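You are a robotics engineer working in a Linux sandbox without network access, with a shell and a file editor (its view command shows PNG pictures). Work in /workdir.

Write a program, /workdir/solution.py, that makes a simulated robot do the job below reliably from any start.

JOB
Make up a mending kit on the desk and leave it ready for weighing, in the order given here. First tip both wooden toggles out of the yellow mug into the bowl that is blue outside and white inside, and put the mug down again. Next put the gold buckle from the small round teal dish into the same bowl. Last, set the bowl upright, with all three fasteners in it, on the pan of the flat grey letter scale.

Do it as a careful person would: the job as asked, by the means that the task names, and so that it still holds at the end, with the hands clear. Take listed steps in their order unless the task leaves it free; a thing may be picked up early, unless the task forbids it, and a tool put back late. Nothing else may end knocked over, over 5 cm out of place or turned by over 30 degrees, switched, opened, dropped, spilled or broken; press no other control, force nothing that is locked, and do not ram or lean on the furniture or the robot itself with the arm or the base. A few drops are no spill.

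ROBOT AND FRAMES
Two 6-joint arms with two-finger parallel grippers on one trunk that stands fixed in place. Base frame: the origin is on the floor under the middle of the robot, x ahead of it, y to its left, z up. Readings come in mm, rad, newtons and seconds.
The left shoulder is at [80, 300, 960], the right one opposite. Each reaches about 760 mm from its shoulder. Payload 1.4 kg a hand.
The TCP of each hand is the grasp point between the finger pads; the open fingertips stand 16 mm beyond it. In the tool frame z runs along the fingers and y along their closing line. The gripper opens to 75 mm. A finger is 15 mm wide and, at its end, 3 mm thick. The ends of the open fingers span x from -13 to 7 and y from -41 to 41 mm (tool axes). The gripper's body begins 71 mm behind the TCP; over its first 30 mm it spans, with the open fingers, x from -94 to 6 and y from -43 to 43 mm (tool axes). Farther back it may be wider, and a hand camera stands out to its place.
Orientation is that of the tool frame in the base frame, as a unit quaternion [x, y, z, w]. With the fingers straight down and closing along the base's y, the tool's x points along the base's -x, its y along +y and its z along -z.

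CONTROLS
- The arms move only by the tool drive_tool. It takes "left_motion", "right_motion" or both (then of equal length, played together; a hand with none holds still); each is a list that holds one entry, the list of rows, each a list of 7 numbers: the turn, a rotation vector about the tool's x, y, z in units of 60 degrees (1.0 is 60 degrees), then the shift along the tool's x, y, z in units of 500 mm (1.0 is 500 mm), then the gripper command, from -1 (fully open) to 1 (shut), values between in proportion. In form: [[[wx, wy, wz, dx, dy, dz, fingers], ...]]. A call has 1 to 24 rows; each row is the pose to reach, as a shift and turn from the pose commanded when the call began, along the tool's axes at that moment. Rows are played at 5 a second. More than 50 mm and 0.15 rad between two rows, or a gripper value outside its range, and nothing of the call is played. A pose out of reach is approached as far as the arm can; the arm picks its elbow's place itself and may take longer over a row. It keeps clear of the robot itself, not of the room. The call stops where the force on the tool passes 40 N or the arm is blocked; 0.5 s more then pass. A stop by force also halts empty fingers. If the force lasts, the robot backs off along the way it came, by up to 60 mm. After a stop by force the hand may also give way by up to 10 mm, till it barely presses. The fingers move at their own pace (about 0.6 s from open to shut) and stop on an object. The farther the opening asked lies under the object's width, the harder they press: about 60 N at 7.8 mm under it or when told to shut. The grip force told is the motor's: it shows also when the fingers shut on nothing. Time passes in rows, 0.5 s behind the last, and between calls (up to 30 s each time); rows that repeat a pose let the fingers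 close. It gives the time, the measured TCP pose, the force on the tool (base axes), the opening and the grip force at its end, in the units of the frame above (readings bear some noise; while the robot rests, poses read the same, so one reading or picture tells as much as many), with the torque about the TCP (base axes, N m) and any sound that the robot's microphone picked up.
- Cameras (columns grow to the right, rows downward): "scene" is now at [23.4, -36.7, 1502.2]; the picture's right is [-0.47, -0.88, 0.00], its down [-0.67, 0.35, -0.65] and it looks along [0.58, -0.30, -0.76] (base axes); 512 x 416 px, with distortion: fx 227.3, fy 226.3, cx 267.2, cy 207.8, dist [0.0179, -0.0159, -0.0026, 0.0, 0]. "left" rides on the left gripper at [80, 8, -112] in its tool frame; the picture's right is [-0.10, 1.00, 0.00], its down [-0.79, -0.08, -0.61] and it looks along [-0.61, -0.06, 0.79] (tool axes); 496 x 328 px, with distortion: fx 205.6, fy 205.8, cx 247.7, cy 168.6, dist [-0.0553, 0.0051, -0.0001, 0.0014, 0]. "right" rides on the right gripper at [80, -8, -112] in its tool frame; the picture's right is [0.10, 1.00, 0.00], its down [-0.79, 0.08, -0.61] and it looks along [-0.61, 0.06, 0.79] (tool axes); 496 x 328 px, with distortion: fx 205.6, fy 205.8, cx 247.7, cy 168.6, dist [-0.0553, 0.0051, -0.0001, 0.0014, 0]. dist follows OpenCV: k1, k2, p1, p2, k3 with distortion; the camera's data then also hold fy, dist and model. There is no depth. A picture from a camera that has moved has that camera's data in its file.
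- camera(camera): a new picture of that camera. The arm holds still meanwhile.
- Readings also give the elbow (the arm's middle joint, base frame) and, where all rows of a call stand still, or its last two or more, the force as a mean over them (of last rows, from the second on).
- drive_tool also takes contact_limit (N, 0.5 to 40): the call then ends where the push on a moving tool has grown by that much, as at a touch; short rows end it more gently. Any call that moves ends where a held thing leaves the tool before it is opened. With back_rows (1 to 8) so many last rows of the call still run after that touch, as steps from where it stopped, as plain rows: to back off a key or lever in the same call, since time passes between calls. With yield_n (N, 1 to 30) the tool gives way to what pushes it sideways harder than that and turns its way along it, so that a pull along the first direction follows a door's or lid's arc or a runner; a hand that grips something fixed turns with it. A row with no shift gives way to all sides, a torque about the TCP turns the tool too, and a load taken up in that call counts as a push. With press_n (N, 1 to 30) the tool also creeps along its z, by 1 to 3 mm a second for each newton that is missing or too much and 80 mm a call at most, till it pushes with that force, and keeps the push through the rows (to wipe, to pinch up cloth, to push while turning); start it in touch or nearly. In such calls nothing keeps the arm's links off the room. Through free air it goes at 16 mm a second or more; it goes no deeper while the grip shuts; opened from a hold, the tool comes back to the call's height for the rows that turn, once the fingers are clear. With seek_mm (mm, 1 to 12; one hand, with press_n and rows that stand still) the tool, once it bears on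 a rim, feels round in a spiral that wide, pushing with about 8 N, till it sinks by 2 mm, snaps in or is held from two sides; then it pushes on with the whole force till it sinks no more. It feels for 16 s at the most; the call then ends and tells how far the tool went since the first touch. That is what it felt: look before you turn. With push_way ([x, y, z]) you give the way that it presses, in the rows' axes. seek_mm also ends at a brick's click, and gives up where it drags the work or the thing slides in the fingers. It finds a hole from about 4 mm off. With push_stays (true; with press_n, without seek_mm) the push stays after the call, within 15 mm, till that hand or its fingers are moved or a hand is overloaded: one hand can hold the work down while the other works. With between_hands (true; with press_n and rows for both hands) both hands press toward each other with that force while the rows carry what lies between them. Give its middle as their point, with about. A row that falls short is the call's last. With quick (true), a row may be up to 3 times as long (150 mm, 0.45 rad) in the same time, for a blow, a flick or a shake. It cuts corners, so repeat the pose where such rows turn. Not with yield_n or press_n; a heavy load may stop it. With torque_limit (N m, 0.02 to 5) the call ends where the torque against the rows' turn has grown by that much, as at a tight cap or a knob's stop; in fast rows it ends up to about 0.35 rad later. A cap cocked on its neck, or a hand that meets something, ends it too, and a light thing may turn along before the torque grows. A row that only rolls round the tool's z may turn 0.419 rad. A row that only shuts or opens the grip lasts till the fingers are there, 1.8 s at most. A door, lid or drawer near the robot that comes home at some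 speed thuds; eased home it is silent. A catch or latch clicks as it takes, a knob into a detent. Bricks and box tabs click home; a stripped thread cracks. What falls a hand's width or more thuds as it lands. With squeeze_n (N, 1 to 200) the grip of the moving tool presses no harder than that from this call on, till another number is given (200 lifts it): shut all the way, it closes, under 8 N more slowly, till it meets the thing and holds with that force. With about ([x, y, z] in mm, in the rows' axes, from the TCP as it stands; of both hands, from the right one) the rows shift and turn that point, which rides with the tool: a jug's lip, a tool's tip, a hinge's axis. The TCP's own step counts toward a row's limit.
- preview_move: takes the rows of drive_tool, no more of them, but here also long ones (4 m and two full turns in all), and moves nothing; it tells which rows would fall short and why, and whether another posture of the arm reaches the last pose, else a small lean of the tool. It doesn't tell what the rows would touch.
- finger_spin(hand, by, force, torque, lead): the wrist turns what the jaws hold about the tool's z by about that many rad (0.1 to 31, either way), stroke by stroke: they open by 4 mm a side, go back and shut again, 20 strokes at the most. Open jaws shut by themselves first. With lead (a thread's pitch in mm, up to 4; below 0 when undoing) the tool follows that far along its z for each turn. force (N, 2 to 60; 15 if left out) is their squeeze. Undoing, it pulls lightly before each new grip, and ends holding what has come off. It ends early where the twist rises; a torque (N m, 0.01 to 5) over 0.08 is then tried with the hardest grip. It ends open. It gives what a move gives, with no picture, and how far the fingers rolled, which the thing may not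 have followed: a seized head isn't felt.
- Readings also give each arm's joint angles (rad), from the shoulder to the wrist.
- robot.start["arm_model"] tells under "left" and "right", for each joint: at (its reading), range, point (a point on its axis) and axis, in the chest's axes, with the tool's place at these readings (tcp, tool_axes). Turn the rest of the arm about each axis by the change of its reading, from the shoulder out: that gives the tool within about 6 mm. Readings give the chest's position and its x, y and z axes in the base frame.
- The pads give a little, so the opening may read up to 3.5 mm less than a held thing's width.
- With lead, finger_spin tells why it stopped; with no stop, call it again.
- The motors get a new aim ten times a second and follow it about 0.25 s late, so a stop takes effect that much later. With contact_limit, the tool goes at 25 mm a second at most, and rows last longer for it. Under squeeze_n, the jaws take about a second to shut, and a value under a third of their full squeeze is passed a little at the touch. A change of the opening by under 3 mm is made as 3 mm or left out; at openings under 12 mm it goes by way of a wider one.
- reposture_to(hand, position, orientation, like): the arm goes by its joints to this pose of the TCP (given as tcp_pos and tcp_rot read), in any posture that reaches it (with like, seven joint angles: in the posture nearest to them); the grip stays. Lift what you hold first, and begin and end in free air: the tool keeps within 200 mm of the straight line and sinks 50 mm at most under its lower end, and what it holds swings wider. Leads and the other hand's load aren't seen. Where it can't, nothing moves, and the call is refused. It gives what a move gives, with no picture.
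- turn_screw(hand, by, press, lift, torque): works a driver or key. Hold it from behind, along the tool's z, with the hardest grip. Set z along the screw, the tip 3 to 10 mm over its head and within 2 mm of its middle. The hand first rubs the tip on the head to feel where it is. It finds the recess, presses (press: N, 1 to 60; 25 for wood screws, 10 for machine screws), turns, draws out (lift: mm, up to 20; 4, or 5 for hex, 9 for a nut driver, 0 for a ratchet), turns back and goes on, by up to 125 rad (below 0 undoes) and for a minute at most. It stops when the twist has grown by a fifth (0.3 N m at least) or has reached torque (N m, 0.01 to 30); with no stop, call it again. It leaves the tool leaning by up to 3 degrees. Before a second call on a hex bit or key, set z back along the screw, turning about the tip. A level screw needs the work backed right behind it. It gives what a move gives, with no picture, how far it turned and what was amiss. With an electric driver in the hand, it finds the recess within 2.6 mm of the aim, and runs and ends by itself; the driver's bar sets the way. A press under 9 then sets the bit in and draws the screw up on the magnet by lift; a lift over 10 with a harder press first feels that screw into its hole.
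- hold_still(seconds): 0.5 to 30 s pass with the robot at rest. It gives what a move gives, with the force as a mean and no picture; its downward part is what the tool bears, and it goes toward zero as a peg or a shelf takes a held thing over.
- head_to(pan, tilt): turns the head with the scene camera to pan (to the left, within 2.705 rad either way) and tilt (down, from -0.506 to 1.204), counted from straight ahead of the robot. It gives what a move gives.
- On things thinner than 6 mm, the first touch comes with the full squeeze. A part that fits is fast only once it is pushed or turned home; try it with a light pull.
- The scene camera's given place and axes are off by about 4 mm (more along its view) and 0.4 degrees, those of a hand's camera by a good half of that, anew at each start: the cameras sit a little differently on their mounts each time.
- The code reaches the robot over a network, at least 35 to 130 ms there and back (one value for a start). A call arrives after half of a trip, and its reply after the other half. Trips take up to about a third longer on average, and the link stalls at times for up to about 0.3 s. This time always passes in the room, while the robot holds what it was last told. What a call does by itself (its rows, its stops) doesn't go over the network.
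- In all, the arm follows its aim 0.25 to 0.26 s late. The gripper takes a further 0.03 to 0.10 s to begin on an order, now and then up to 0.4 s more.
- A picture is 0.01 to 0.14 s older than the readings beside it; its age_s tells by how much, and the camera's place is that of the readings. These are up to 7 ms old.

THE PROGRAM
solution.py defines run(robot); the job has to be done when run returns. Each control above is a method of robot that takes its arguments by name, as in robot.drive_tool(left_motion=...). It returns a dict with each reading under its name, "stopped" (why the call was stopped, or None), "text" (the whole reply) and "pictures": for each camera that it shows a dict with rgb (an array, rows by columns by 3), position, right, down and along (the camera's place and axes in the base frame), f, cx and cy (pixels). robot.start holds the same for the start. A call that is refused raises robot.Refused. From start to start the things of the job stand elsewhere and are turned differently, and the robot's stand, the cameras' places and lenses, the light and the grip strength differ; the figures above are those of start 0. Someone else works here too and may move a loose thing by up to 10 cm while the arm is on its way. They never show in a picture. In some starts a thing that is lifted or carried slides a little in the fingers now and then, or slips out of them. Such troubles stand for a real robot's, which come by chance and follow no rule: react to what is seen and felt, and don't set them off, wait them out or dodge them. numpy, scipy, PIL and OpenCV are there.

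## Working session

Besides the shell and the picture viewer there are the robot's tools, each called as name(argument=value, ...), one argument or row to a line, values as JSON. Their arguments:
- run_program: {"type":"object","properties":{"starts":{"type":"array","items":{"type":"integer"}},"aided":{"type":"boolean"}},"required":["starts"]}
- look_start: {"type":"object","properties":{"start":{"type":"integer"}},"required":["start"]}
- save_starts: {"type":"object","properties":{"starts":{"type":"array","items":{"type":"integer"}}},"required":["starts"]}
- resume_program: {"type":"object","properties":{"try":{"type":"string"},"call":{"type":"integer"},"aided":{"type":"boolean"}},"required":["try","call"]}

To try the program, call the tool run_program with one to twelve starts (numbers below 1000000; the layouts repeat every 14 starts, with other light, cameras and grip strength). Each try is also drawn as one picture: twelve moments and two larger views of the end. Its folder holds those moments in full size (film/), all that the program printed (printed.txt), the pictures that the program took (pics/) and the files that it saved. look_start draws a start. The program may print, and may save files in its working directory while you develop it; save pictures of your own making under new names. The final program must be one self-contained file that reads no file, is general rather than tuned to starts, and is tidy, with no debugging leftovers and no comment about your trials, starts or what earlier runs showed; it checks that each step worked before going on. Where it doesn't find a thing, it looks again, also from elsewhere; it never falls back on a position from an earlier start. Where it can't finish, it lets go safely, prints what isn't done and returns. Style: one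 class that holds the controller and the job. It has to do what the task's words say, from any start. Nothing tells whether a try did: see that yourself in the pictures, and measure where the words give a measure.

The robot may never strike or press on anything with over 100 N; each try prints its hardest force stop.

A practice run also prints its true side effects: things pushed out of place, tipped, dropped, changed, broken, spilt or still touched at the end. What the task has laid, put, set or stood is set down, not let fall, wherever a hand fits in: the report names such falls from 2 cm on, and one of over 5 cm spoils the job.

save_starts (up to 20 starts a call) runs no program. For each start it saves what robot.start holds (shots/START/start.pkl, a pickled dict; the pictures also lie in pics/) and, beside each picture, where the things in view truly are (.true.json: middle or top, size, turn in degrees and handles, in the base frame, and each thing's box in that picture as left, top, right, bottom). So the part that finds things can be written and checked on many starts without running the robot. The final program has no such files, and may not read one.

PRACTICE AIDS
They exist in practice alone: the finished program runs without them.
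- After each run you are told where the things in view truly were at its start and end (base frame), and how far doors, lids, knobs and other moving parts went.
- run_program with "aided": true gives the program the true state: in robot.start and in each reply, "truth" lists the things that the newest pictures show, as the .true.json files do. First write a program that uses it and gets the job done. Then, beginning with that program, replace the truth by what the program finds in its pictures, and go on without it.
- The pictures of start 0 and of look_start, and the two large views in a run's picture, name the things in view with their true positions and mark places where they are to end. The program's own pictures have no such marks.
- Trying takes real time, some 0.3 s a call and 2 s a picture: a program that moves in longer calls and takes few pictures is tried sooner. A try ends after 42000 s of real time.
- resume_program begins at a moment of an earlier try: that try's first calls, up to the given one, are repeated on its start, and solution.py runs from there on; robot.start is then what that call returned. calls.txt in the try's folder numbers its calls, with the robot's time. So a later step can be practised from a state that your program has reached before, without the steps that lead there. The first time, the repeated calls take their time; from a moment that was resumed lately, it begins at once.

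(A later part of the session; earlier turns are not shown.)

```bash
cd /workdir && ls && wc -l src/*.py && cat build.sh && cat src/a_head.py
```

```text
brief.sh
build.sh
dev
mk_resume.py
mk_steps.py
mk_steps1.py
mont.py
pics
replay.py
runs
shots
show.py
solution.py
src
src_ctx4
start0
t_area.py
t_buck.py
t_dbg.py
t_err.py
t_err2.py
t_geo.py
t_gold.py
t_hand.py
t_in.py
t_lay.py
t_log.py
t_m4.py
t_mock.py
t_mugness.py
t_p4.py
t_plan.py
t_plan2.py
t_plan3.py
t_prof.py
t_rep.py
t_scene.py
t_seq.py
t_starts.py
t_yaw.py
truth.py
v
  323 src/a_head.py
  119 src/b_motion.py
  415 src/c_see.py
  194 src/d_plan.py
  309 src/e_job.py
 1360 total
#!/bin/bash
cd /workdir; cat src/a_head.py src/b_motion.py src/c_see.py src/d_plan.py src/e_job.py > solution.py
[ "$1" = dev ] && cat dev/tail.py >> solution.py
python3 -c "import ast;ast.parse(open('/workdir/solution.py').read())" && wc -l solution.py
"""Make up a mending kit: toggles and buckle into the bowl, the bowl onto the scale.

Lengths are in mm and angles in rad. Poses are 4 x 4 matrices in the base frame. The frame of
a thing has its origin under the thing's middle and z upward; the mug's x points to its handle.
"""
import cv2
import numpy as np
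from scipy.spatial.transform import Rotation

rad = np.radians
HANDS = ('left', 'right')

# The arms. Joints are counted as on the right arm, the wrist's swing from its middle.
ARM_BASE = {'left': np.array([60., 300., 960.]), 'right': np.array([60., -300., 960.])}
JOINT_AXES = (2, 1, 1, 1, 0, 2)
LINKS = np.array([[20., 0, 0], [0, 0, 264], [-60, 0, 245], [0, 0, 74], [0, 0, 0],
                  [43.9, 0, 166.2]])
JOINT_LOW = np.array([-2.5, -1.535, 0.42, -1.535, -1.535, -2.059])
JOINT_HIGH = np.array([2.5, 2.059, 3.054, 1.535, 1.535, 2.059])
STIFFNESS = np.array([80e3, 80e3, 80e3, 10e3, 10e3, 10e3])      # N mm per rad
FRICTION_PLAY = rad([0.18, 0.5, 0.4, 0.45, 0.25, 0.3])
OFFSET_SPREAD = rad([1.3, 1.1, 1.3, 2.5, 2.2, 3.5])             # of true against read angles
FULL_OPENING, WORK_OPENING = 75., 46.
FINGER_TIP = 16.
HAND_CAMERA = np.array([80., 0., -112.])
HAND_BALLS = np.array([(x, y, -86, 16) for x in (-9, -44, -79) for y in (-38, 0, 38)]
                      + [(-44, 0, -125, 36), (-44, 0, -166, 42), (80, 0, -112, 26),
                         (40, 0, -108, 14)], float)              # x, y, z, radius in tool axes
FINGER_BALLS = np.array([(-3., 4, 9, 7), (-3, 6, -15, 9), (-22, 6, -15, 9), (-3, 10, -45, 10),
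                         (-50, 10, -45, 10)])                   # y counted from the pad
PLATE_FRONT, PLATE_TOP = 165., 835.                             # the plate that bears the arms
BASE_RADIUS, BASE_TOP = 60., 1010.

# The things.
DESK = 760.
LITTER = 20.                                        # room for small things that lie about
RIMS = {'mug': (37.8, 95.), 'bowl': (74., 68.), 'dish': (54., 22.)}     # radius, height
WALLS = {'mug': np.array([(36.3, 1), (38, 14), (39, 35), (39.3, 94)]),
         'bowl': np.array([(31., 0), (33, 6), (48, 16), (61, 31), (70, 50), (75, 67.5)])}
INNER_COLOURS = {'mug': 'plain', 'bowl': 'plain', 'dish': 'teal'}
OUTER_COLOURS = {'mug': 'yellow', 'bowl': 'navy'}
MUG_RADIUS, MUG_HEIGHT = 39., 95.
YAWS = rad(np.arange(0, 360, 2))                    # the ways that the mug's handle may point
HANDLE = np.array([(40., 70), (52, 80), (63, 74), (71, 55), (66, 35), (54, 20), (40, 14)])
BOWL_FLOOR, DISH_FLOOR = 7., 4.
BUCKLE_SIZE = (32., 24.)
TOGGLE_AREA, BUCKLE_AREA = 260., 300.               # as they show from above, in square mm
SCALE_SIZE, SCALE_HEIGHT, PAN_SHIFT = (220., 170.), 18., 18.
WEIGHTS = {'mug': (3.2, 45.), 'bowl': (3., 30.), 'buckle': (0., 2.)}    # N, height of its centre
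BOWL_GRIP, BOWL_SLOPE = (69., 0., 52.), rad(12)     # a point in the bowl's wall, the wall's slope
TILTS = rad(np.linspace(60, 132, 19))               # of the mug, on its way over the bowl
GRIP_WIDTHS = {'mug': (1.5, 30.), 'bowl': (1.5, 20.), 'buckle': (2., 42.)}
IMPOSSIBLE = 100.                                   # the cost of a plan that cannot be followed

# Where the estimate keeps the error of each camera and the place of each round thing.
SLOTS = {'scene': np.arange(0, 6), 'left': np.arange(6, 12), 'right': np.arange(12, 18),
         'mug': np.arange(18, 20), 'bowl': np.arange(20, 22), 'dish': np.arange(22, 24)}


def turn(axis, angle):
    """Poses that turn about the x, y or z axis (0, 1, 2), one for each angle."""
    angle = np.asarray(angle, float)
    result = np.tile(np.eye(4), angle.shape + (1, 1))
    i, j = (axis + 1) % 3, (axis + 2) % 3
    result[..., i, i] = result[..., j, j] = np.cos(angle)
    result[..., j, i] = np.sin(angle)
    result[..., i, j] = -np.sin(angle)
    return result


def shift(x, y, z):
    """Poses that shift by x, y and z."""
    offset = np.stack(np.broadcast_arrays(x, y, z), -1)
    result = np.tile(np.eye(4), offset.shape[:-1] + (1, 1))
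    result[..., :3, 3] = offset
    return result


def pose_from(rotation, position):
    result = shift(*position)
    result[:3, :3] = rotation.as_matrix()
    return result


def nudged(error):
    """The pose of a small shift and turn, given as six numbers."""
    return pose_from(Rotation.from_rotvec(error[3:]), error[:3])


def rotation_vector(pose):
    return Rotation.from_matrix(pose[:3, :3]).as_rotvec()


def fingers_down(bearing, lean):
    """The tool pointing down, leaning forward along a bearing, its camera behind it."""
    return turn(2, bearing) @ turn(1, np.pi - np.asarray(lean))


def way_in(tools):
    """For each grasp, the pose from which the tool goes into it, and the grasp itself."""
    return np.stack([shift(0, 0, 15) @ tools @ shift(0, 0, -50), tools], -3)


def way_down(tools, height):
    return np.stack([shift(0, 0, height) @ tools, tools], -3)


def cheapest(costs, choices):
    best = np.argmin(costs)
    return costs[best], choices[best]


def other_than(hand):
    return HANDS[hand == 'left']


def carried(pose, points):
    """Points given in a pose's frame, in the base frame."""
    return points @ np.swapaxes(pose[..., :3, :3], -1, -2) + pose[..., None, :3, 3]


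def ring(radius, height, count=24):
    angle = np.linspace(0, 2 * np.pi, count, endpoint=False)
    return np.stack([radius * np.cos(angle), radius * np.sin(angle), np.full(count, height)], 1)


def combinations(*choices):
    return [grid.ravel() for grid in np.meshgrid(*choices, indexing='ij')]


def bearing_of(vector):
    return np.arctan2(vector[..., 1], vector[..., 0])


def elevation(vector):
    return np.arctan2(vector[2], np.hypot(*vector[:2]))


def wrapped(angle):
    return (angle + np.pi) % (2 * np.pi) - np.pi


def ramp(value, zero, one):
    return np.clip((value - zero) / (one - zero), 0, 1)


def corner_distance(beside, above):
    """Distance from a solid, given how far points lie beside it and above it."""
    return (np.hypot(np.maximum(beside, 0), np.maximum(above, 0))
            + np.minimum(np.maximum(beside, above), 0))


def arm_frames(hand, joints):
    """The frames of the six joints and of the tool."""
    frames, frame = [], shift(*ARM_BASE[hand])
    for i, axis in enumerate(JOINT_AXES):
        frames.append(frame @ turn(axis, joints[..., i]))
        frame = frames[-1] @ shift(*LINKS[i])
    return frames + [frame]


def tool_at(hand, joints):
    return arm_frames(hand, joints)[-1]


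def joints_for(hand, tool):
    """Joint angles for tool poses; beyond its reach the elbow comes out under its limit."""
    x_axis, y_axis, z_axis = (tool[..., :3, i] for i in range(3))
    wrist = tool[..., :3, 3] - tool[..., :3, :3] @ LINKS[5] - ARM_BASE[hand]
    base = np.arctan2(wrist[..., 1], wrist[..., 0])
    cos, sin = np.cos(base), np.sin(base)
    swing = np.arcsin(np.clip(z_axis[..., 0] * sin - z_axis[..., 1] * cos, -1, 1))
    pitch = np.arctan2(z_axis[..., 0] * cos + z_axis[..., 1] * sin, z_axis[..., 2])
    out = np.hypot(wrist[..., 0], wrist[..., 1]) - LINKS[0, 0] - LINKS[3, 2] * np.sin(pitch)
    up = wrist[..., 2] - LINKS[3, 2] * np.cos(pitch)
    upper, fore = np.linalg.norm(LINKS[1:3], axis=1)
    bend = np.arccos(np.clip((out ** 2 + up ** 2 - upper ** 2 - fore ** 2) / (2 * upper * fore),
                             -1, 1))
    shoulder = np.arctan2(out, up) - np.arctan2(fore * np.sin(bend), upper + fore * np.cos(bend))
    elbow = bend - np.arctan2(LINKS[2, 0], LINKS[2, 2])
    swing_axis = np.stack([np.cos(pitch) * cos, np.cos(pitch) * sin, -np.sin(pitch)], -1)
    roll = np.arctan2(-(swing_axis * y_axis).sum(-1), (swing_axis * x_axis).sum(-1))
    return np.stack([base, shoulder, elbow, wrapped(pitch - shoulder - elbow), swing, roll], -1)


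def twist(hand, tools):
    """How far the wrist is swung and rolled at the end of each row of tool poses."""
    return np.linalg.norm(joints_for(hand, tools[:, -1])[:, 4:], axis=1)


def outline(name):
    """Points on the outside of a thing, in its own frame."""
    if name == 'mug':
        rings = [ring(MUG_RADIUS, z, 16) for z in np.linspace(0, MUG_HEIGHT, 4)]
        return np.vstack(rings + [np.insert(HANDLE[1:-1] + (5, 0), 1, 0, axis=1)])
    if name == 'bowl':
        return np.vstack([ring(radius, z, 20) for radius, z in WALLS[name]])
    return ring(np.hypot(*BUCKLE_SIZE) / 2, 0, 8)


def wall_line(name, eye):
    """A closed line round the part of a vessel's outer wall that shows from a point."""
    radii, heights = WALLS[name].T
    run, end = (np.arange(18) + 0.5) / 9 - 1, np.ones(18)
    z = np.interp(np.r_[-end, run, end, -run], (-1, 1), heights[[0, -1]])
    radius, flare = (np.interp(z, heights, part) for part in (radii, np.gradient(radii, heights)))
    half = np.arccos(np.clip((radius + flare * (eye[2] - z)) / np.hypot(*eye[:2]), -0.9, 0.9))
    angle = bearing_of(eye) + half * np.r_[run, end, -run, -end]
    return np.stack([radius * np.cos(angle), radius * np.sin(angle), z], 1)


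def lines_of(name, eye):
    """The closed lines that a round thing shows from a point in its frame, by their colours."""
    radius, height = RIMS[name]
    slope, lines = elevation(eye - (0, 0, height)), {}
    if slope > rad(11):
        lines[INNER_COLOURS[name]] = ring(radius, height, 72)
    if name in WALLS and slope < rad(55 if name == 'mug' else 14) and np.linalg.norm(eye) < 450:
        lines[OUTER_COLOURS[name]] = wall_line(name, eye)
    return lines


def tipping_poses(bowl, bearing, lip, least):
    """The mug tilting toward a bearing over the bowl. Its lip, at an angle from the handle,
    sinks with its wall just above the bowl's rim, down to a least height over that rim."""
    height = bowl[2, 3] + RIMS['bowl'][1] + np.maximum(16 + 50 / np.tan(TILTS), least)
    return (shift(bowl[0, 3], bowl[1, 3], height) @ turn(2, bearing) @ shift(-25, 0, 0)
            @ turn(1, TILTS) @ shift(-MUG_RADIUS, 0, -MUG_HEIGHT) @ turn(2, -lip))


def project(view, camera, points):
    """Pixels of points in a picture taken from a camera pose; far off where there are none."""
    local = (np.asarray(points, float) - camera[:3, 3]) @ camera[:3, :3]
    depth = np.maximum(local[..., 2], 1.)
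    x, y = local[..., 0] / depth, local[..., 1] / depth
    k1, k2, p1, p2, k3 = view.get('dist', np.zeros(5))
    r2 = np.minimum(x * x + y * y, 3.)
    gain = 1 + r2 * (k1 + r2 * (k2 + r2 * k3))
    x, y = (x * gain + 2 * p1 * x * y + p2 * (r2 + 2 * x * x) * (r2 < 3),
            y * gain + 2 * p2 * x * y + p1 * (r2 + 2 * y * y) * (r2 < 3))
    pixels = np.stack([view['cx'] + view['f'] * x, view['cy'] + view.get('fy', view['f']) * y], -1)
    return np.clip(pixels, -5000, 5000)


def sample(image, pixels):
    """An image's values at a two-dimensional array of pixels; zero outside of it."""
    return cv2.remap(image, pixels.astype(np.float32), None, cv2.INTER_LINEAR)


def paint(image, pixels, value):
    """Fill the convex hull of some pixels."""
    hull = cv2.convexHull(np.round(pixels * 16).astype(np.int32))
    cv2.fillConvexPoly(image, hull, value, shift=4)


def colour_layers(rgb):
    """How much each pixel belongs to each colour, with the cast judged from the wood in view."""
    smooth = cv2.GaussianBlur(rgb.astype(np.float32), (0, 0), 0.7)
    red, blue = (np.log((smooth[..., i] + 6) / (smooth[..., 1] + 6)) for i in (0, 2))
    wood = (red > 0.25) & (red < 0.75) & (blue < -0.3) & (blue > -0.9)
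    if wood.mean() > 0.05:
        red -= np.clip(np.median(red[wood]) - 0.43, -0.1, 0.1)
        blue -= np.clip(np.median(blue[wood]) + 0.54, -0.12, 0.12)
    return {
        'smooth': smooth,
        'light': np.log(smooth[..., 1] + 6),
        'red': red,
        'blue': blue,
        'plain': (ramp(red, 0.28, 0.17) * ramp(red, -0.22, -0.12)
                  * ramp(blue, -0.62, -0.42) * ramp(blue, 0.2, 0.08)),
        'yellow': (ramp(-blue - 1.3 * red, 0.15, 0.4) * ramp(red, -0.05, 0.05)
                   * ramp(blue, -0.45, -0.6)),
        'teal': ramp(red, -0.08, -0.22) * ramp(blue, -0.45, -0.3) * ramp(blue, 0.3, 0.15),
        'navy': ramp(blue, -0.1, 0.1),
        'wood': ramp(red, 0.17, 0.28) * ramp(-blue - 1.3 * red, 0.5, 0.25),
        'gold': np.clip(-blue - np.maximum(1.3 * red, -0.7 * red), -0.5, 1.),
    }


def stencil(half, step, angle=0.):
    """Coordinates of a square grid, along and across a direction."""
    count = int(np.ceil(half / step))
    x, y = np.mgrid[-count:count + 1, -count:count + 1] * float(step)
    return x * np.cos(angle) + y * np.sin(angle), y * np.cos(angle) - x * np.sin(angle)


def beyond(size, along, across):
    """How far points lie outside of a rectangle round the origin."""
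    return np.maximum(np.abs(along) - size[0] / 2, np.abs(across) - size[1] / 2)


def share(layer, free, shape, doubt=0.12):
    """At each place, the mean of a layer under a shape; lower where little of that is seen."""
    kernel = (shape / shape.sum()).astype(np.float32)
    total, seen = (cv2.filter2D(image, -1, kernel, borderType=cv2.BORDER_CONSTANT)
                   for image in (layer * free, free))
    return total / (seen + doubt) * (1 + doubt)


def peak(score):
    return np.unravel_index(np.argmax(score), score.shape)


class MendingKit:
    """The controller and the job. A step that goes wrong raises RuntimeError and is redone."""

    def __init__(self, robot):
        self.robot = robot
        self.reading = robot.start
        spread = np.concatenate([[4, 4, 6], [0.007] * 3, OFFSET_SPREAD, OFFSET_SPREAD, [1e3] * 6])
        self.estimate = np.zeros(len(spread))
        self.covariance = np.diag(spread ** 2)
        self.things = {}                # poses of the things as last seen or set down
        self.held = dict.fromkeys(HANDS)        # name of a held thing and its pose in the tool
        self.buckle_in_dish = shift(0, 0, DISH_FLOOR)       # None while it lies elsewhere
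        self.handle_signs = np.zeros(len(YAWS))     # what speaks for each of YAWS
        self.sent = {hand: self.read_tool(hand) for hand in HANDS}
        self.aim = {hand: self.read_joints(hand) for hand in HANDS}
        self.home = dict(self.aim)
        self.opening = {hand: min(self.width(hand), FULL_OPENING) for hand in HANDS}
        self.play = {hand: np.zeros(6) for hand in HANDS}
        self.trim = {hand: np.zeros(6) for hand in HANDS}
        self.at_work = set()            # hands that have left their first place
```

```bash
cd /workdir && cat src/b_motion.py && cat src/d_plan.py
```

```text
    # ------------------------------------------------------------------ readings and motion

    def read_tool(self, hand):
        return pose_from(Rotation.from_quat(self.reading[hand + '_tcp_rot']),
                         self.reading[hand + '_tcp_pos'])

    def read_joints(self, hand):
        return joints_for(hand, self.read_tool(hand))

    def width(self, hand):
        return self.reading[hand + '_gripper_width']

    def offsets(self, hand):
        return self.estimate[SLOTS[hand]]

    def joints(self, hand):
        """The true joint angles, as far as the pictures have told them."""
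        return self.read_joints(hand) + self.offsets(hand)

    def tool(self, hand):
        return tool_at(hand, self.joints(hand))

    def sag(self, hand, joints, load):
        """How far the joints give way under a held thing."""
        if load is None:
            return np.zeros_like(joints)
        weight, height = WEIGHTS[load[0]]
        *frames, tool = arm_frames(hand, joints)
        centre = (tool @ load[1] @ shift(0, 0, height))[..., :3, 3]
        torques = [(np.cross(centre - frame[..., :3, 3], (0, 0, -weight))
                    * frame[..., :3, axis]).sum(-1) for frame, axis in zip(frames, JOINT_AXES)]
        return np.stack(torques, -1) / STIFFNESS

    def send(self, hand, commands):
        """Play commanded joint angles as rows, one each and more where they lie far apart."""
        poses = [self.sent[hand]]
        for goal in tool_at(hand, np.clip(commands, JOINT_LOW - (0, 0, 0.08, 0, 0, 0), JOINT_HIGH)):
            start = poses[-1]
            step = np.linalg.solve(start, goal)
            spin, way = rotation_vector(step), step[:3, 3]
            count = int(max(np.linalg.norm(way) / 48, np.linalg.norm(spin) / 0.145)) + 1
            poses += [start @ pose_from(Rotation.from_rotvec(spin * part), way * part)
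                      for part in np.arange(1, count + 1) / count]
        fingers = 1 - 2 * self.opening[hand] / FULL_OPENING
        for batch in np.array_split(np.array(poses[1:]), (len(poses) + 18) // 20):
            rows = [[*map(float, rotation_vector(step) / rad(60)), *map(float, step[:3, 3] / 500),
                     float(fingers)] for step in np.linalg.solve(self.sent[hand], batch)]
            self.reading = self.robot.drive_tool(**{hand + '_motion': [rows]})
            self.sent[hand] = batch[-1]
            trouble = self.reading['stopped'] or next(
                (line for line in self.reading['text'].splitlines() if 'out of reach' in line), None)
            if trouble:
                self.take_up_stop(hand)
                raise RuntimeError(f'the {hand} arm stopped: {trouble}')

    def take_up_stop(self, hand):
        """Go on from where the arm has come to rest."""
        self.aim[hand] = self.read_joints(hand)
        self.play[hand], self.trim[hand] = np.zeros(6), np.zeros(6)
        self.sent[hand] = tool_at(hand, self.aim[hand]
                                  - self.sag(hand, self.aim[hand], self.held[hand]))

    def follow(self, hand, path, pause=1):
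        """Go through true joint angles, commanding ahead of the friction and the load."""
        path = np.vstack([path] + [path[-1]] * pause)
        sags = self.sag(hand, path, self.held[hand])
        commands = []
        for joints, sag in zip(path - self.offsets(hand), sags):
            change = joints - self.aim[hand]
            self.play[hand] = np.clip(self.play[hand] + change / 2, -FRICTION_PLAY, FRICTION_PLAY)
            self.trim[hand] = self.trim[hand] * np.exp(-np.abs(change) / 0.3)
            self.aim[hand] = joints
            commands.append(joints - sag + self.play[hand] + self.trim[hand])
        self.send(hand, np.array(commands))

    def aimed_tool(self, hand):
        return tool_at(hand, self.aim[hand] + self.offsets(hand))

    def slide(self, hand, goal, step=15., pause=1):
        """Move the tool along a straight line, by so many mm a row."""
        start = self.aimed_tool(hand)
        change = np.linalg.solve(start, goal)
        spin, way = rotation_vector(change), change[:3, 3]
        count = int(max(np.linalg.norm(way), 300 * np.linalg.norm(spin)) / step) + 1
        poses = np.array([start @ pose_from(Rotation.from_rotvec(spin * part), way * part)
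                          for part in np.arange(1, count + 1) / count])
        self.follow(hand, joints_for(hand, poses), pause)

    def lag(self, hand):
        """Where the tool is, counted from where it is aimed."""
        return (self.tool(hand) - self.aimed_tool(hand))[:3, 3]

    def settle(self, hand, tolerance=2.5):
        """Work off what is left between the aim and the readings: first the play that friction
        gives a joint, then, once the joint is free to follow, the rest."""
        for _ in range(4):
            if np.linalg.norm(self.lag(hand)) < tolerance:
                return
            left_over = self.aim[hand] - self.read_joints(hand)
            play = np.clip(self.play[hand] + 4 * left_over, -FRICTION_PLAY, FRICTION_PLAY)
            following = np.abs(play - self.play[hand]) < 0.4 * FRICTION_PLAY
            self.trim[hand] = np.clip(self.trim[hand] + 0.8 * left_over * following, -0.04, 0.04)
            self.play[hand] = play
            self.follow(hand, [self.aim[hand] + self.offsets(hand)])

    def touch_down(self, hand):
        """Go down till the fingertips bear on something, as the tool's lag tells."""
        for _ in range(5):
            missing = 11 - self.lag(hand)[2]
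            if missing < 2:
                return
            self.slide(hand, shift(0, 0, -min(missing, 9)) @ self.aimed_tool(hand), step=4)
        raise RuntimeError(f'the {hand} hand feels nothing under its fingers')

    def fingers(self, hand, opening, pause=3):
        """Open or shut the gripper where it is."""
        self.opening[hand] = opening
        self.send(hand, np.tile(joints_for(hand, self.sent[hand]), (pause, 1)))

    # ------------------------------------------------------------------ room to move

    def margin(self, hand, joints, load):
        """How far true joint angles, and the commands for them, stay within the limits."""
        read = joints - self.offsets(hand)
        both = np.stack([read, read - self.sag(hand, read, load)])
        room = np.minimum(both - JOINT_LOW, JOINT_HIGH - both) * (1, 1, 0.4, 1, 1, 1)
        return room.min(axis=(0, -1))

    def distance(self, points, names):
        """How far points are from the robot's body and from the things named."""
        gaps = [corner_distance(points[..., 0] - PLATE_FRONT, points[..., 2] - PLATE_TOP)]
        gaps += [corner_distance(np.linalg.norm(points[..., :2] - base[:2], axis=-1) - BASE_RADIUS,
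                                 points[..., 2] - BASE_TOP) for base in ARM_BASE.values()]
        if 'desk' in names:
            gaps.append(points[..., 2] - DESK - 5)
        for name in names & self.things.keys():
            x, y, z = np.moveaxis(carried(np.linalg.inv(self.things[name]), points), -1, 0)
            if name == 'scale':
                gaps.append(corner_distance(beyond(SCALE_SIZE, x, y), z))
            if name == 'mug':
                gaps.append(corner_distance(np.maximum(np.abs(x - 56) - 20, np.abs(y) - 8), z - 84))
            if name in RIMS:
                gaps.append(corner_distance(np.hypot(x, y) - RIMS[name][0] - 1, z - RIMS[name][1]))
        return np.min(gaps, axis=0)

    def clearance(self, hand, joints, load, touching=()):
        """The least gap round an arm and its load. Fingers and load may touch what is named."""
        *frames, tool = arm_frames(hand, joints)
        elbow, wrist = frames[2][..., None, :3, 3], frames[3][..., None, :3, 3]
        body = np.concatenate([carried(tool, HAND_BALLS[:, :3]), wrist, (elbow + wrist) / 2], -2)
        radii = np.r_[HAND_BALLS[:, 3], 42, 45]
        opening = 20 if load else WORK_OPENING if touching else FULL_OPENING
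        finger = FINGER_BALLS[:, :3] + (0, opening / 2, 0)
        ends, sizes = np.vstack([finger, finger * (1, -1, 1)]), np.tile(FINGER_BALLS[:, 3], 2)
        names = {'desk', 'scale', *RIMS}
        if load:
            names.discard(load[0])
            ends = np.vstack([ends, carried(load[1], outline(load[0]))])
            sizes = np.pad(sizes, (0, len(ends) - len(sizes)))
        ends = carried(tool, ends)
        *frames, tool = arm_frames(other_than(hand), self.home[other_than(hand)])
        others = np.vstack([carried(tool, np.array([(0, 0, -20), (-44, 0, -110), HAND_CAMERA])),
                            frames[3][:3, 3], frames[2][:3, 3]])
        apart = np.linalg.norm(body[..., None, :] - others, axis=-1) - (65, 90, 45, 70, 80)
        return np.min([(self.distance(body, names) - radii).min(-1),
                       (body[..., 2] - DESK - LITTER - radii).min(-1),
                       (self.distance(ends, names - set(touching)) - sizes).min(-1),
                       (apart.min(-1) - radii).min(-1)], axis=0)

    def strain(self, hand, tools, load=None, touching=()):
        """A cost for each row of tool poses: nought with room to spare, or up to IMPOSSIBLE."""
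        joints = joints_for(hand, tools)
        margin = self.margin(hand, joints, load).min(1)
        gap = np.zeros_like(margin)
        gap[margin > 0] = self.clearance(hand, joints[margin > 0], load, touching).min(1)
        return 3 * ramp(margin, rad(9), 0) ** 2 + 3 * ramp(gap, 25, 0) ** 2 + IMPOSSIBLE * (gap < 2)

    def route(self, hand, goal, land=True):
        """True joint angles from here to a tool pose, lifted just over what lies between."""
        load, start = self.held[hand], self.aimed_tool(hand)
        ends = joints_for(hand, np.array([start, goal]))
        count = int(max(np.linalg.norm(goal[:3, 3] - start[:3, 3]) / (18 if load else 28),
                        np.abs(ends[1] - ends[0]).max() / 0.09)) + 2
        tools = tool_at(hand, np.linspace(*ends, count))
        tools[:, 2, 3] = np.linspace(start[2, 3], goal[2, 3], count)
        lifts = np.arange(0, 141, 5.)
        joints = np.clip(joints_for(hand, shift(0, 0, lifts[:, None]) @ tools),
                         JOINT_LOW + self.offsets(hand), JOINT_HIGH + self.offsets(hand))
        needed = np.minimum(self.clearance(hand, joints, load), 18).argmax(0)
        apart = np.abs(np.arange(count) - np.arange(count)[:, None])
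        levels = (needed - 4 * np.maximum(apart - 1, 0)).max(1)
        return np.vstack([joints[levels[0]:0:-3, 0][::-1], joints[levels, np.arange(count)],
                          *([joints[levels[-1]:0:-3, -1], ends[1]] if land else [])])

    # ------------------------------------------------------------------ plans
    # A plan is a cost and a row of tool poses: the first in free air, the last at the work.

    def plan_view(self, hand, point, slope, side):
        """The camera looks down on a point at some slope, from some angle beside the arm."""
        aside, lean, steep, reach = combinations(
            rad(np.arange(-60, 61, 15)), rad(np.arange(0, 51, 10)), rad(np.arange(30, 71, 8)),
            (170., 210., 260., 320.))
        tools = (shift(*point) @ turn(2, bearing_of(point - ARM_BASE[hand]) + aside)
                 @ turn(1, steep) @ shift(-reach, 0, 0) @ turn(1, -steep)
                 @ fingers_down(0, lean) @ shift(*-HAND_CAMERA))[:, None]
        return cheapest(self.strain(hand, tools) + ((rad(68) - steep - lean) / rad(12)) ** 2
                        + ((steep - slope) / rad(15)) ** 2 + ((aside - side) / rad(35)) ** 2
                        + ((reach - 200) / 100) ** 2, tools)

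    def plan_mug(self, hand):
        """A grasp by the handle, or else by the rim, from which the mug can be tipped out."""
        spot, side, lean = combinations(rad(np.arange(60, 301, 15)), (-1, 1), rad([45, 54]))
        grasps = np.vstack([shift(66, 0, 61) @ fingers_down(np.pi, rad([46, 52])),
                            turn(2, spot) @ shift(37.5, 0, 80) @ fingers_down(side * np.pi / 2, lean)])
        tools = way_in(self.things['mug'] @ grasps)
        cost = self.strain(hand, tools, None, ['mug']) + 0.3 * twist(hand, tools)
        cost[2:] += 3
        total = np.full(len(cost), IMPOSSIBLE)
        for i in np.argsort(cost)[:12]:
            if cost[i] < total.min():
                total[i] = cost[i] + self.plan_tipping(hand, grasps[i])[0]
        return cheapest(total, tools)

    def plan_tipping(self, hand, grasp):
        """Tipping the mug over the bowl, toward whichever bearing the wrist allows."""
        bearing, lip, least = combinations(rad(np.arange(0, 360, 10)), rad(np.arange(-30, 31, 15)),
                                           (-8., 8., 24., 40.))
        lip = wrapped(lip + bearing_of(grasp[:, 2]))
        ways = np.array([bearing, lip, least])[..., None]
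        tools = tipping_poses(self.things['bowl'], *ways) @ grasp
        load = 'mug', np.linalg.inv(grasp)
        joints = joints_for(hand, tools[:, ::3])
        standing = joints_for(hand, self.things['mug'] @ grasp)
        halfway = tool_at(hand, (joints[:, 0] + standing) / 2) @ load[1]
        return cheapest(self.strain(hand, tools[:, ::3], load, ['bowl']) + (least + 8) / 25
                        + 0.3 * np.linalg.norm(joints[:, 0] - standing, axis=1)
                        + 0.3 * (np.diff(joints, axis=1) ** 2).sum((1, 2))
                        + IMPOSSIBLE * (halfway[:, 2, 2] < np.cos(TILTS[0]))
                        + IMPOSSIBLE * (np.abs(lip) < rad(60)), tools)

    def plan_buckle(self, hand):
        """A pinch of the buckle, best by its long sides, the fingertips on what it lies on."""
        quarter, lean = combinations(np.arange(4), rad(np.arange(0, 36, 5)))
        tools = way_in(self.things['buckle'] @ shift(0, 0, 5 * np.sin(lean))
                       @ fingers_down(quarter * np.pi / 2, lean)
                       @ shift(3 - 5 * ramp(lean, 0, rad(20)), 0, -FINGER_TIP))
        return cheapest(self.strain(hand, tools, None, ['dish', 'desk', 'scale'])
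                        + 0.3 * twist(hand, tools) + 0.7 * (quarter % 2) + 12 * lean ** 2
                        + self.plan_laying(hand)[0], tools)

    def plan_upending(self, hand):
        """The pinched buckle is turned on end, low and near its place, so that its weight
        pulls it along the fingertips and not off them."""
        here, bowl = self.held_pose(hand)[:3, 3], self.things['bowl'][:3, 3]
        aside, lean, rise, part = combinations(rad(np.arange(-90, 91, 15)), rad([35, 45, 55, 65]),
                                               (20., 35., 50., 70.), (0, 0.15, 0.3))
        spots = here + (bowl - here) * (1, 1, 0) * part[:, None]
        tools = (shift(0, 0, rise) @ shift(*spots.T)
                 @ fingers_down(bearing_of(spots - ARM_BASE[hand]) + aside, lean)
                 @ shift(0, 0, -FINGER_TIP))[:, None]
        effort = np.abs(joints_for(hand, tools[:, 0]) - self.joints(hand)).max(1)
        return cheapest(self.strain(hand, tools, self.held[hand]) + effort + 4 * np.cos(lean)
                        + rise / 50 + part + 0.2 * twist(hand, tools), tools)

    def plan_laying(self, hand):
        """The buckle comes over the bowl on end, and the hand straightens up as it goes in."""
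        bowl = self.things['bowl'][:3, 3]
        aside, first, last, height = (choice[:, None] for choice in combinations(
            rad(np.arange(-90, 91, 15)), rad([42, 52, 62, 72]), rad([24, 33, 42]), (104., 120.)))
        heights = np.array([0, 0.5, 1]) * (BOWL_FLOOR + 14 - height) + height
        tools = (shift(*bowl) @ turn(2, bearing_of(bowl - ARM_BASE[hand]) + aside)
                 @ shift(np.array([-15, 5, 8]), 0, heights)
                 @ fingers_down(0, np.array([0, 0.4, 1]) * (last - first) + first)
                 @ shift(0, 0, -FINGER_TIP))
        liking = 4 * np.cos(first) + 2 * np.cos(last) + 0.3 * aside ** 2 + height / 50
        return cheapest(self.strain(hand, tools, None, ['bowl', 'desk']) + liking[:, 0], tools)

    def plan_bowl(self, hand):
        """A grasp of the bowl's wall from which the bowl can be stood on the pan."""
        plans = []
        for side, lean in zip(*combinations((-1, 1), rad([0, 15, 30, 45]))):
            grasp = shift(*BOWL_GRIP) @ turn(1, BOWL_SLOPE) @ fingers_down(side * np.pi / 2, lean)
            tools = way_in(self.things['bowl'] @ turn(2, rad(np.arange(0, 360, 7.5))) @ grasp)
            cost, tools = cheapest(self.strain(hand, tools, None, ['bowl'])
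                                   + 0.3 * twist(hand, tools) + 2 * lean ** 2, tools)
            plans.append((cost + self.plan_weighing(hand, grasp, tools[-1])[0], tools))
        return cheapest(*zip(*plans))

    def plan_weighing(self, hand, grasp, start):
        """The bowl comes down on the pan's middle, or a little nearer if that is beyond reach."""
        pan = self.pan()
        yaw, short = combinations(rad(np.arange(0, 360, 7.5)), np.arange(0, 25, 6.))
        tools = way_down(shift(*pan) @ turn(2, bearing_of(ARM_BASE[hand] - pan)) @ shift(short, 0, 0)
                         @ turn(2, yaw) @ grasp, 22)
        effort = np.linalg.norm(joints_for(hand, tools[:, 0]) - joints_for(hand, start), axis=1)
        return cheapest(self.strain(hand, tools, ('bowl', np.linalg.inv(grasp)), ['scale', 'desk'])
                        + 0.5 * effort + (short / 13) ** 2, tools)

    def plan_return(self, hand):
        """A held thing goes back to where it stood; a little beside that, or not quite level,
        if room is lacking."""
        name, in_tool = self.held[hand]
        x, y, cant = combinations(*[np.arange(-30, 31, 10.)] * 2, rad(np.arange(-20, 21, 5)))
        tools = shift(x, y, 0) @ self.things[name] @ np.linalg.inv(in_tool) @ turn(1, cant)
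        lowest = carried(tools @ in_tool, outline(name))[..., 2].min(1)
        tools = way_down(shift(0, 0, self.things[name][2, 3] - lowest) @ tools, 25)
        under = ['desk', 'scale'] + ['dish'] * (name == 'buckle')
        cost = self.strain(hand, tools, self.held[hand], under)
        return cheapest(np.minimum(cost, 10) + np.hypot(x, y) / 12 + (cant / rad(10)) ** 2, tools)

    def pan(self):
        return (self.things['scale'] @ shift(PAN_SHIFT, 0, 0))[:3, 3]
```

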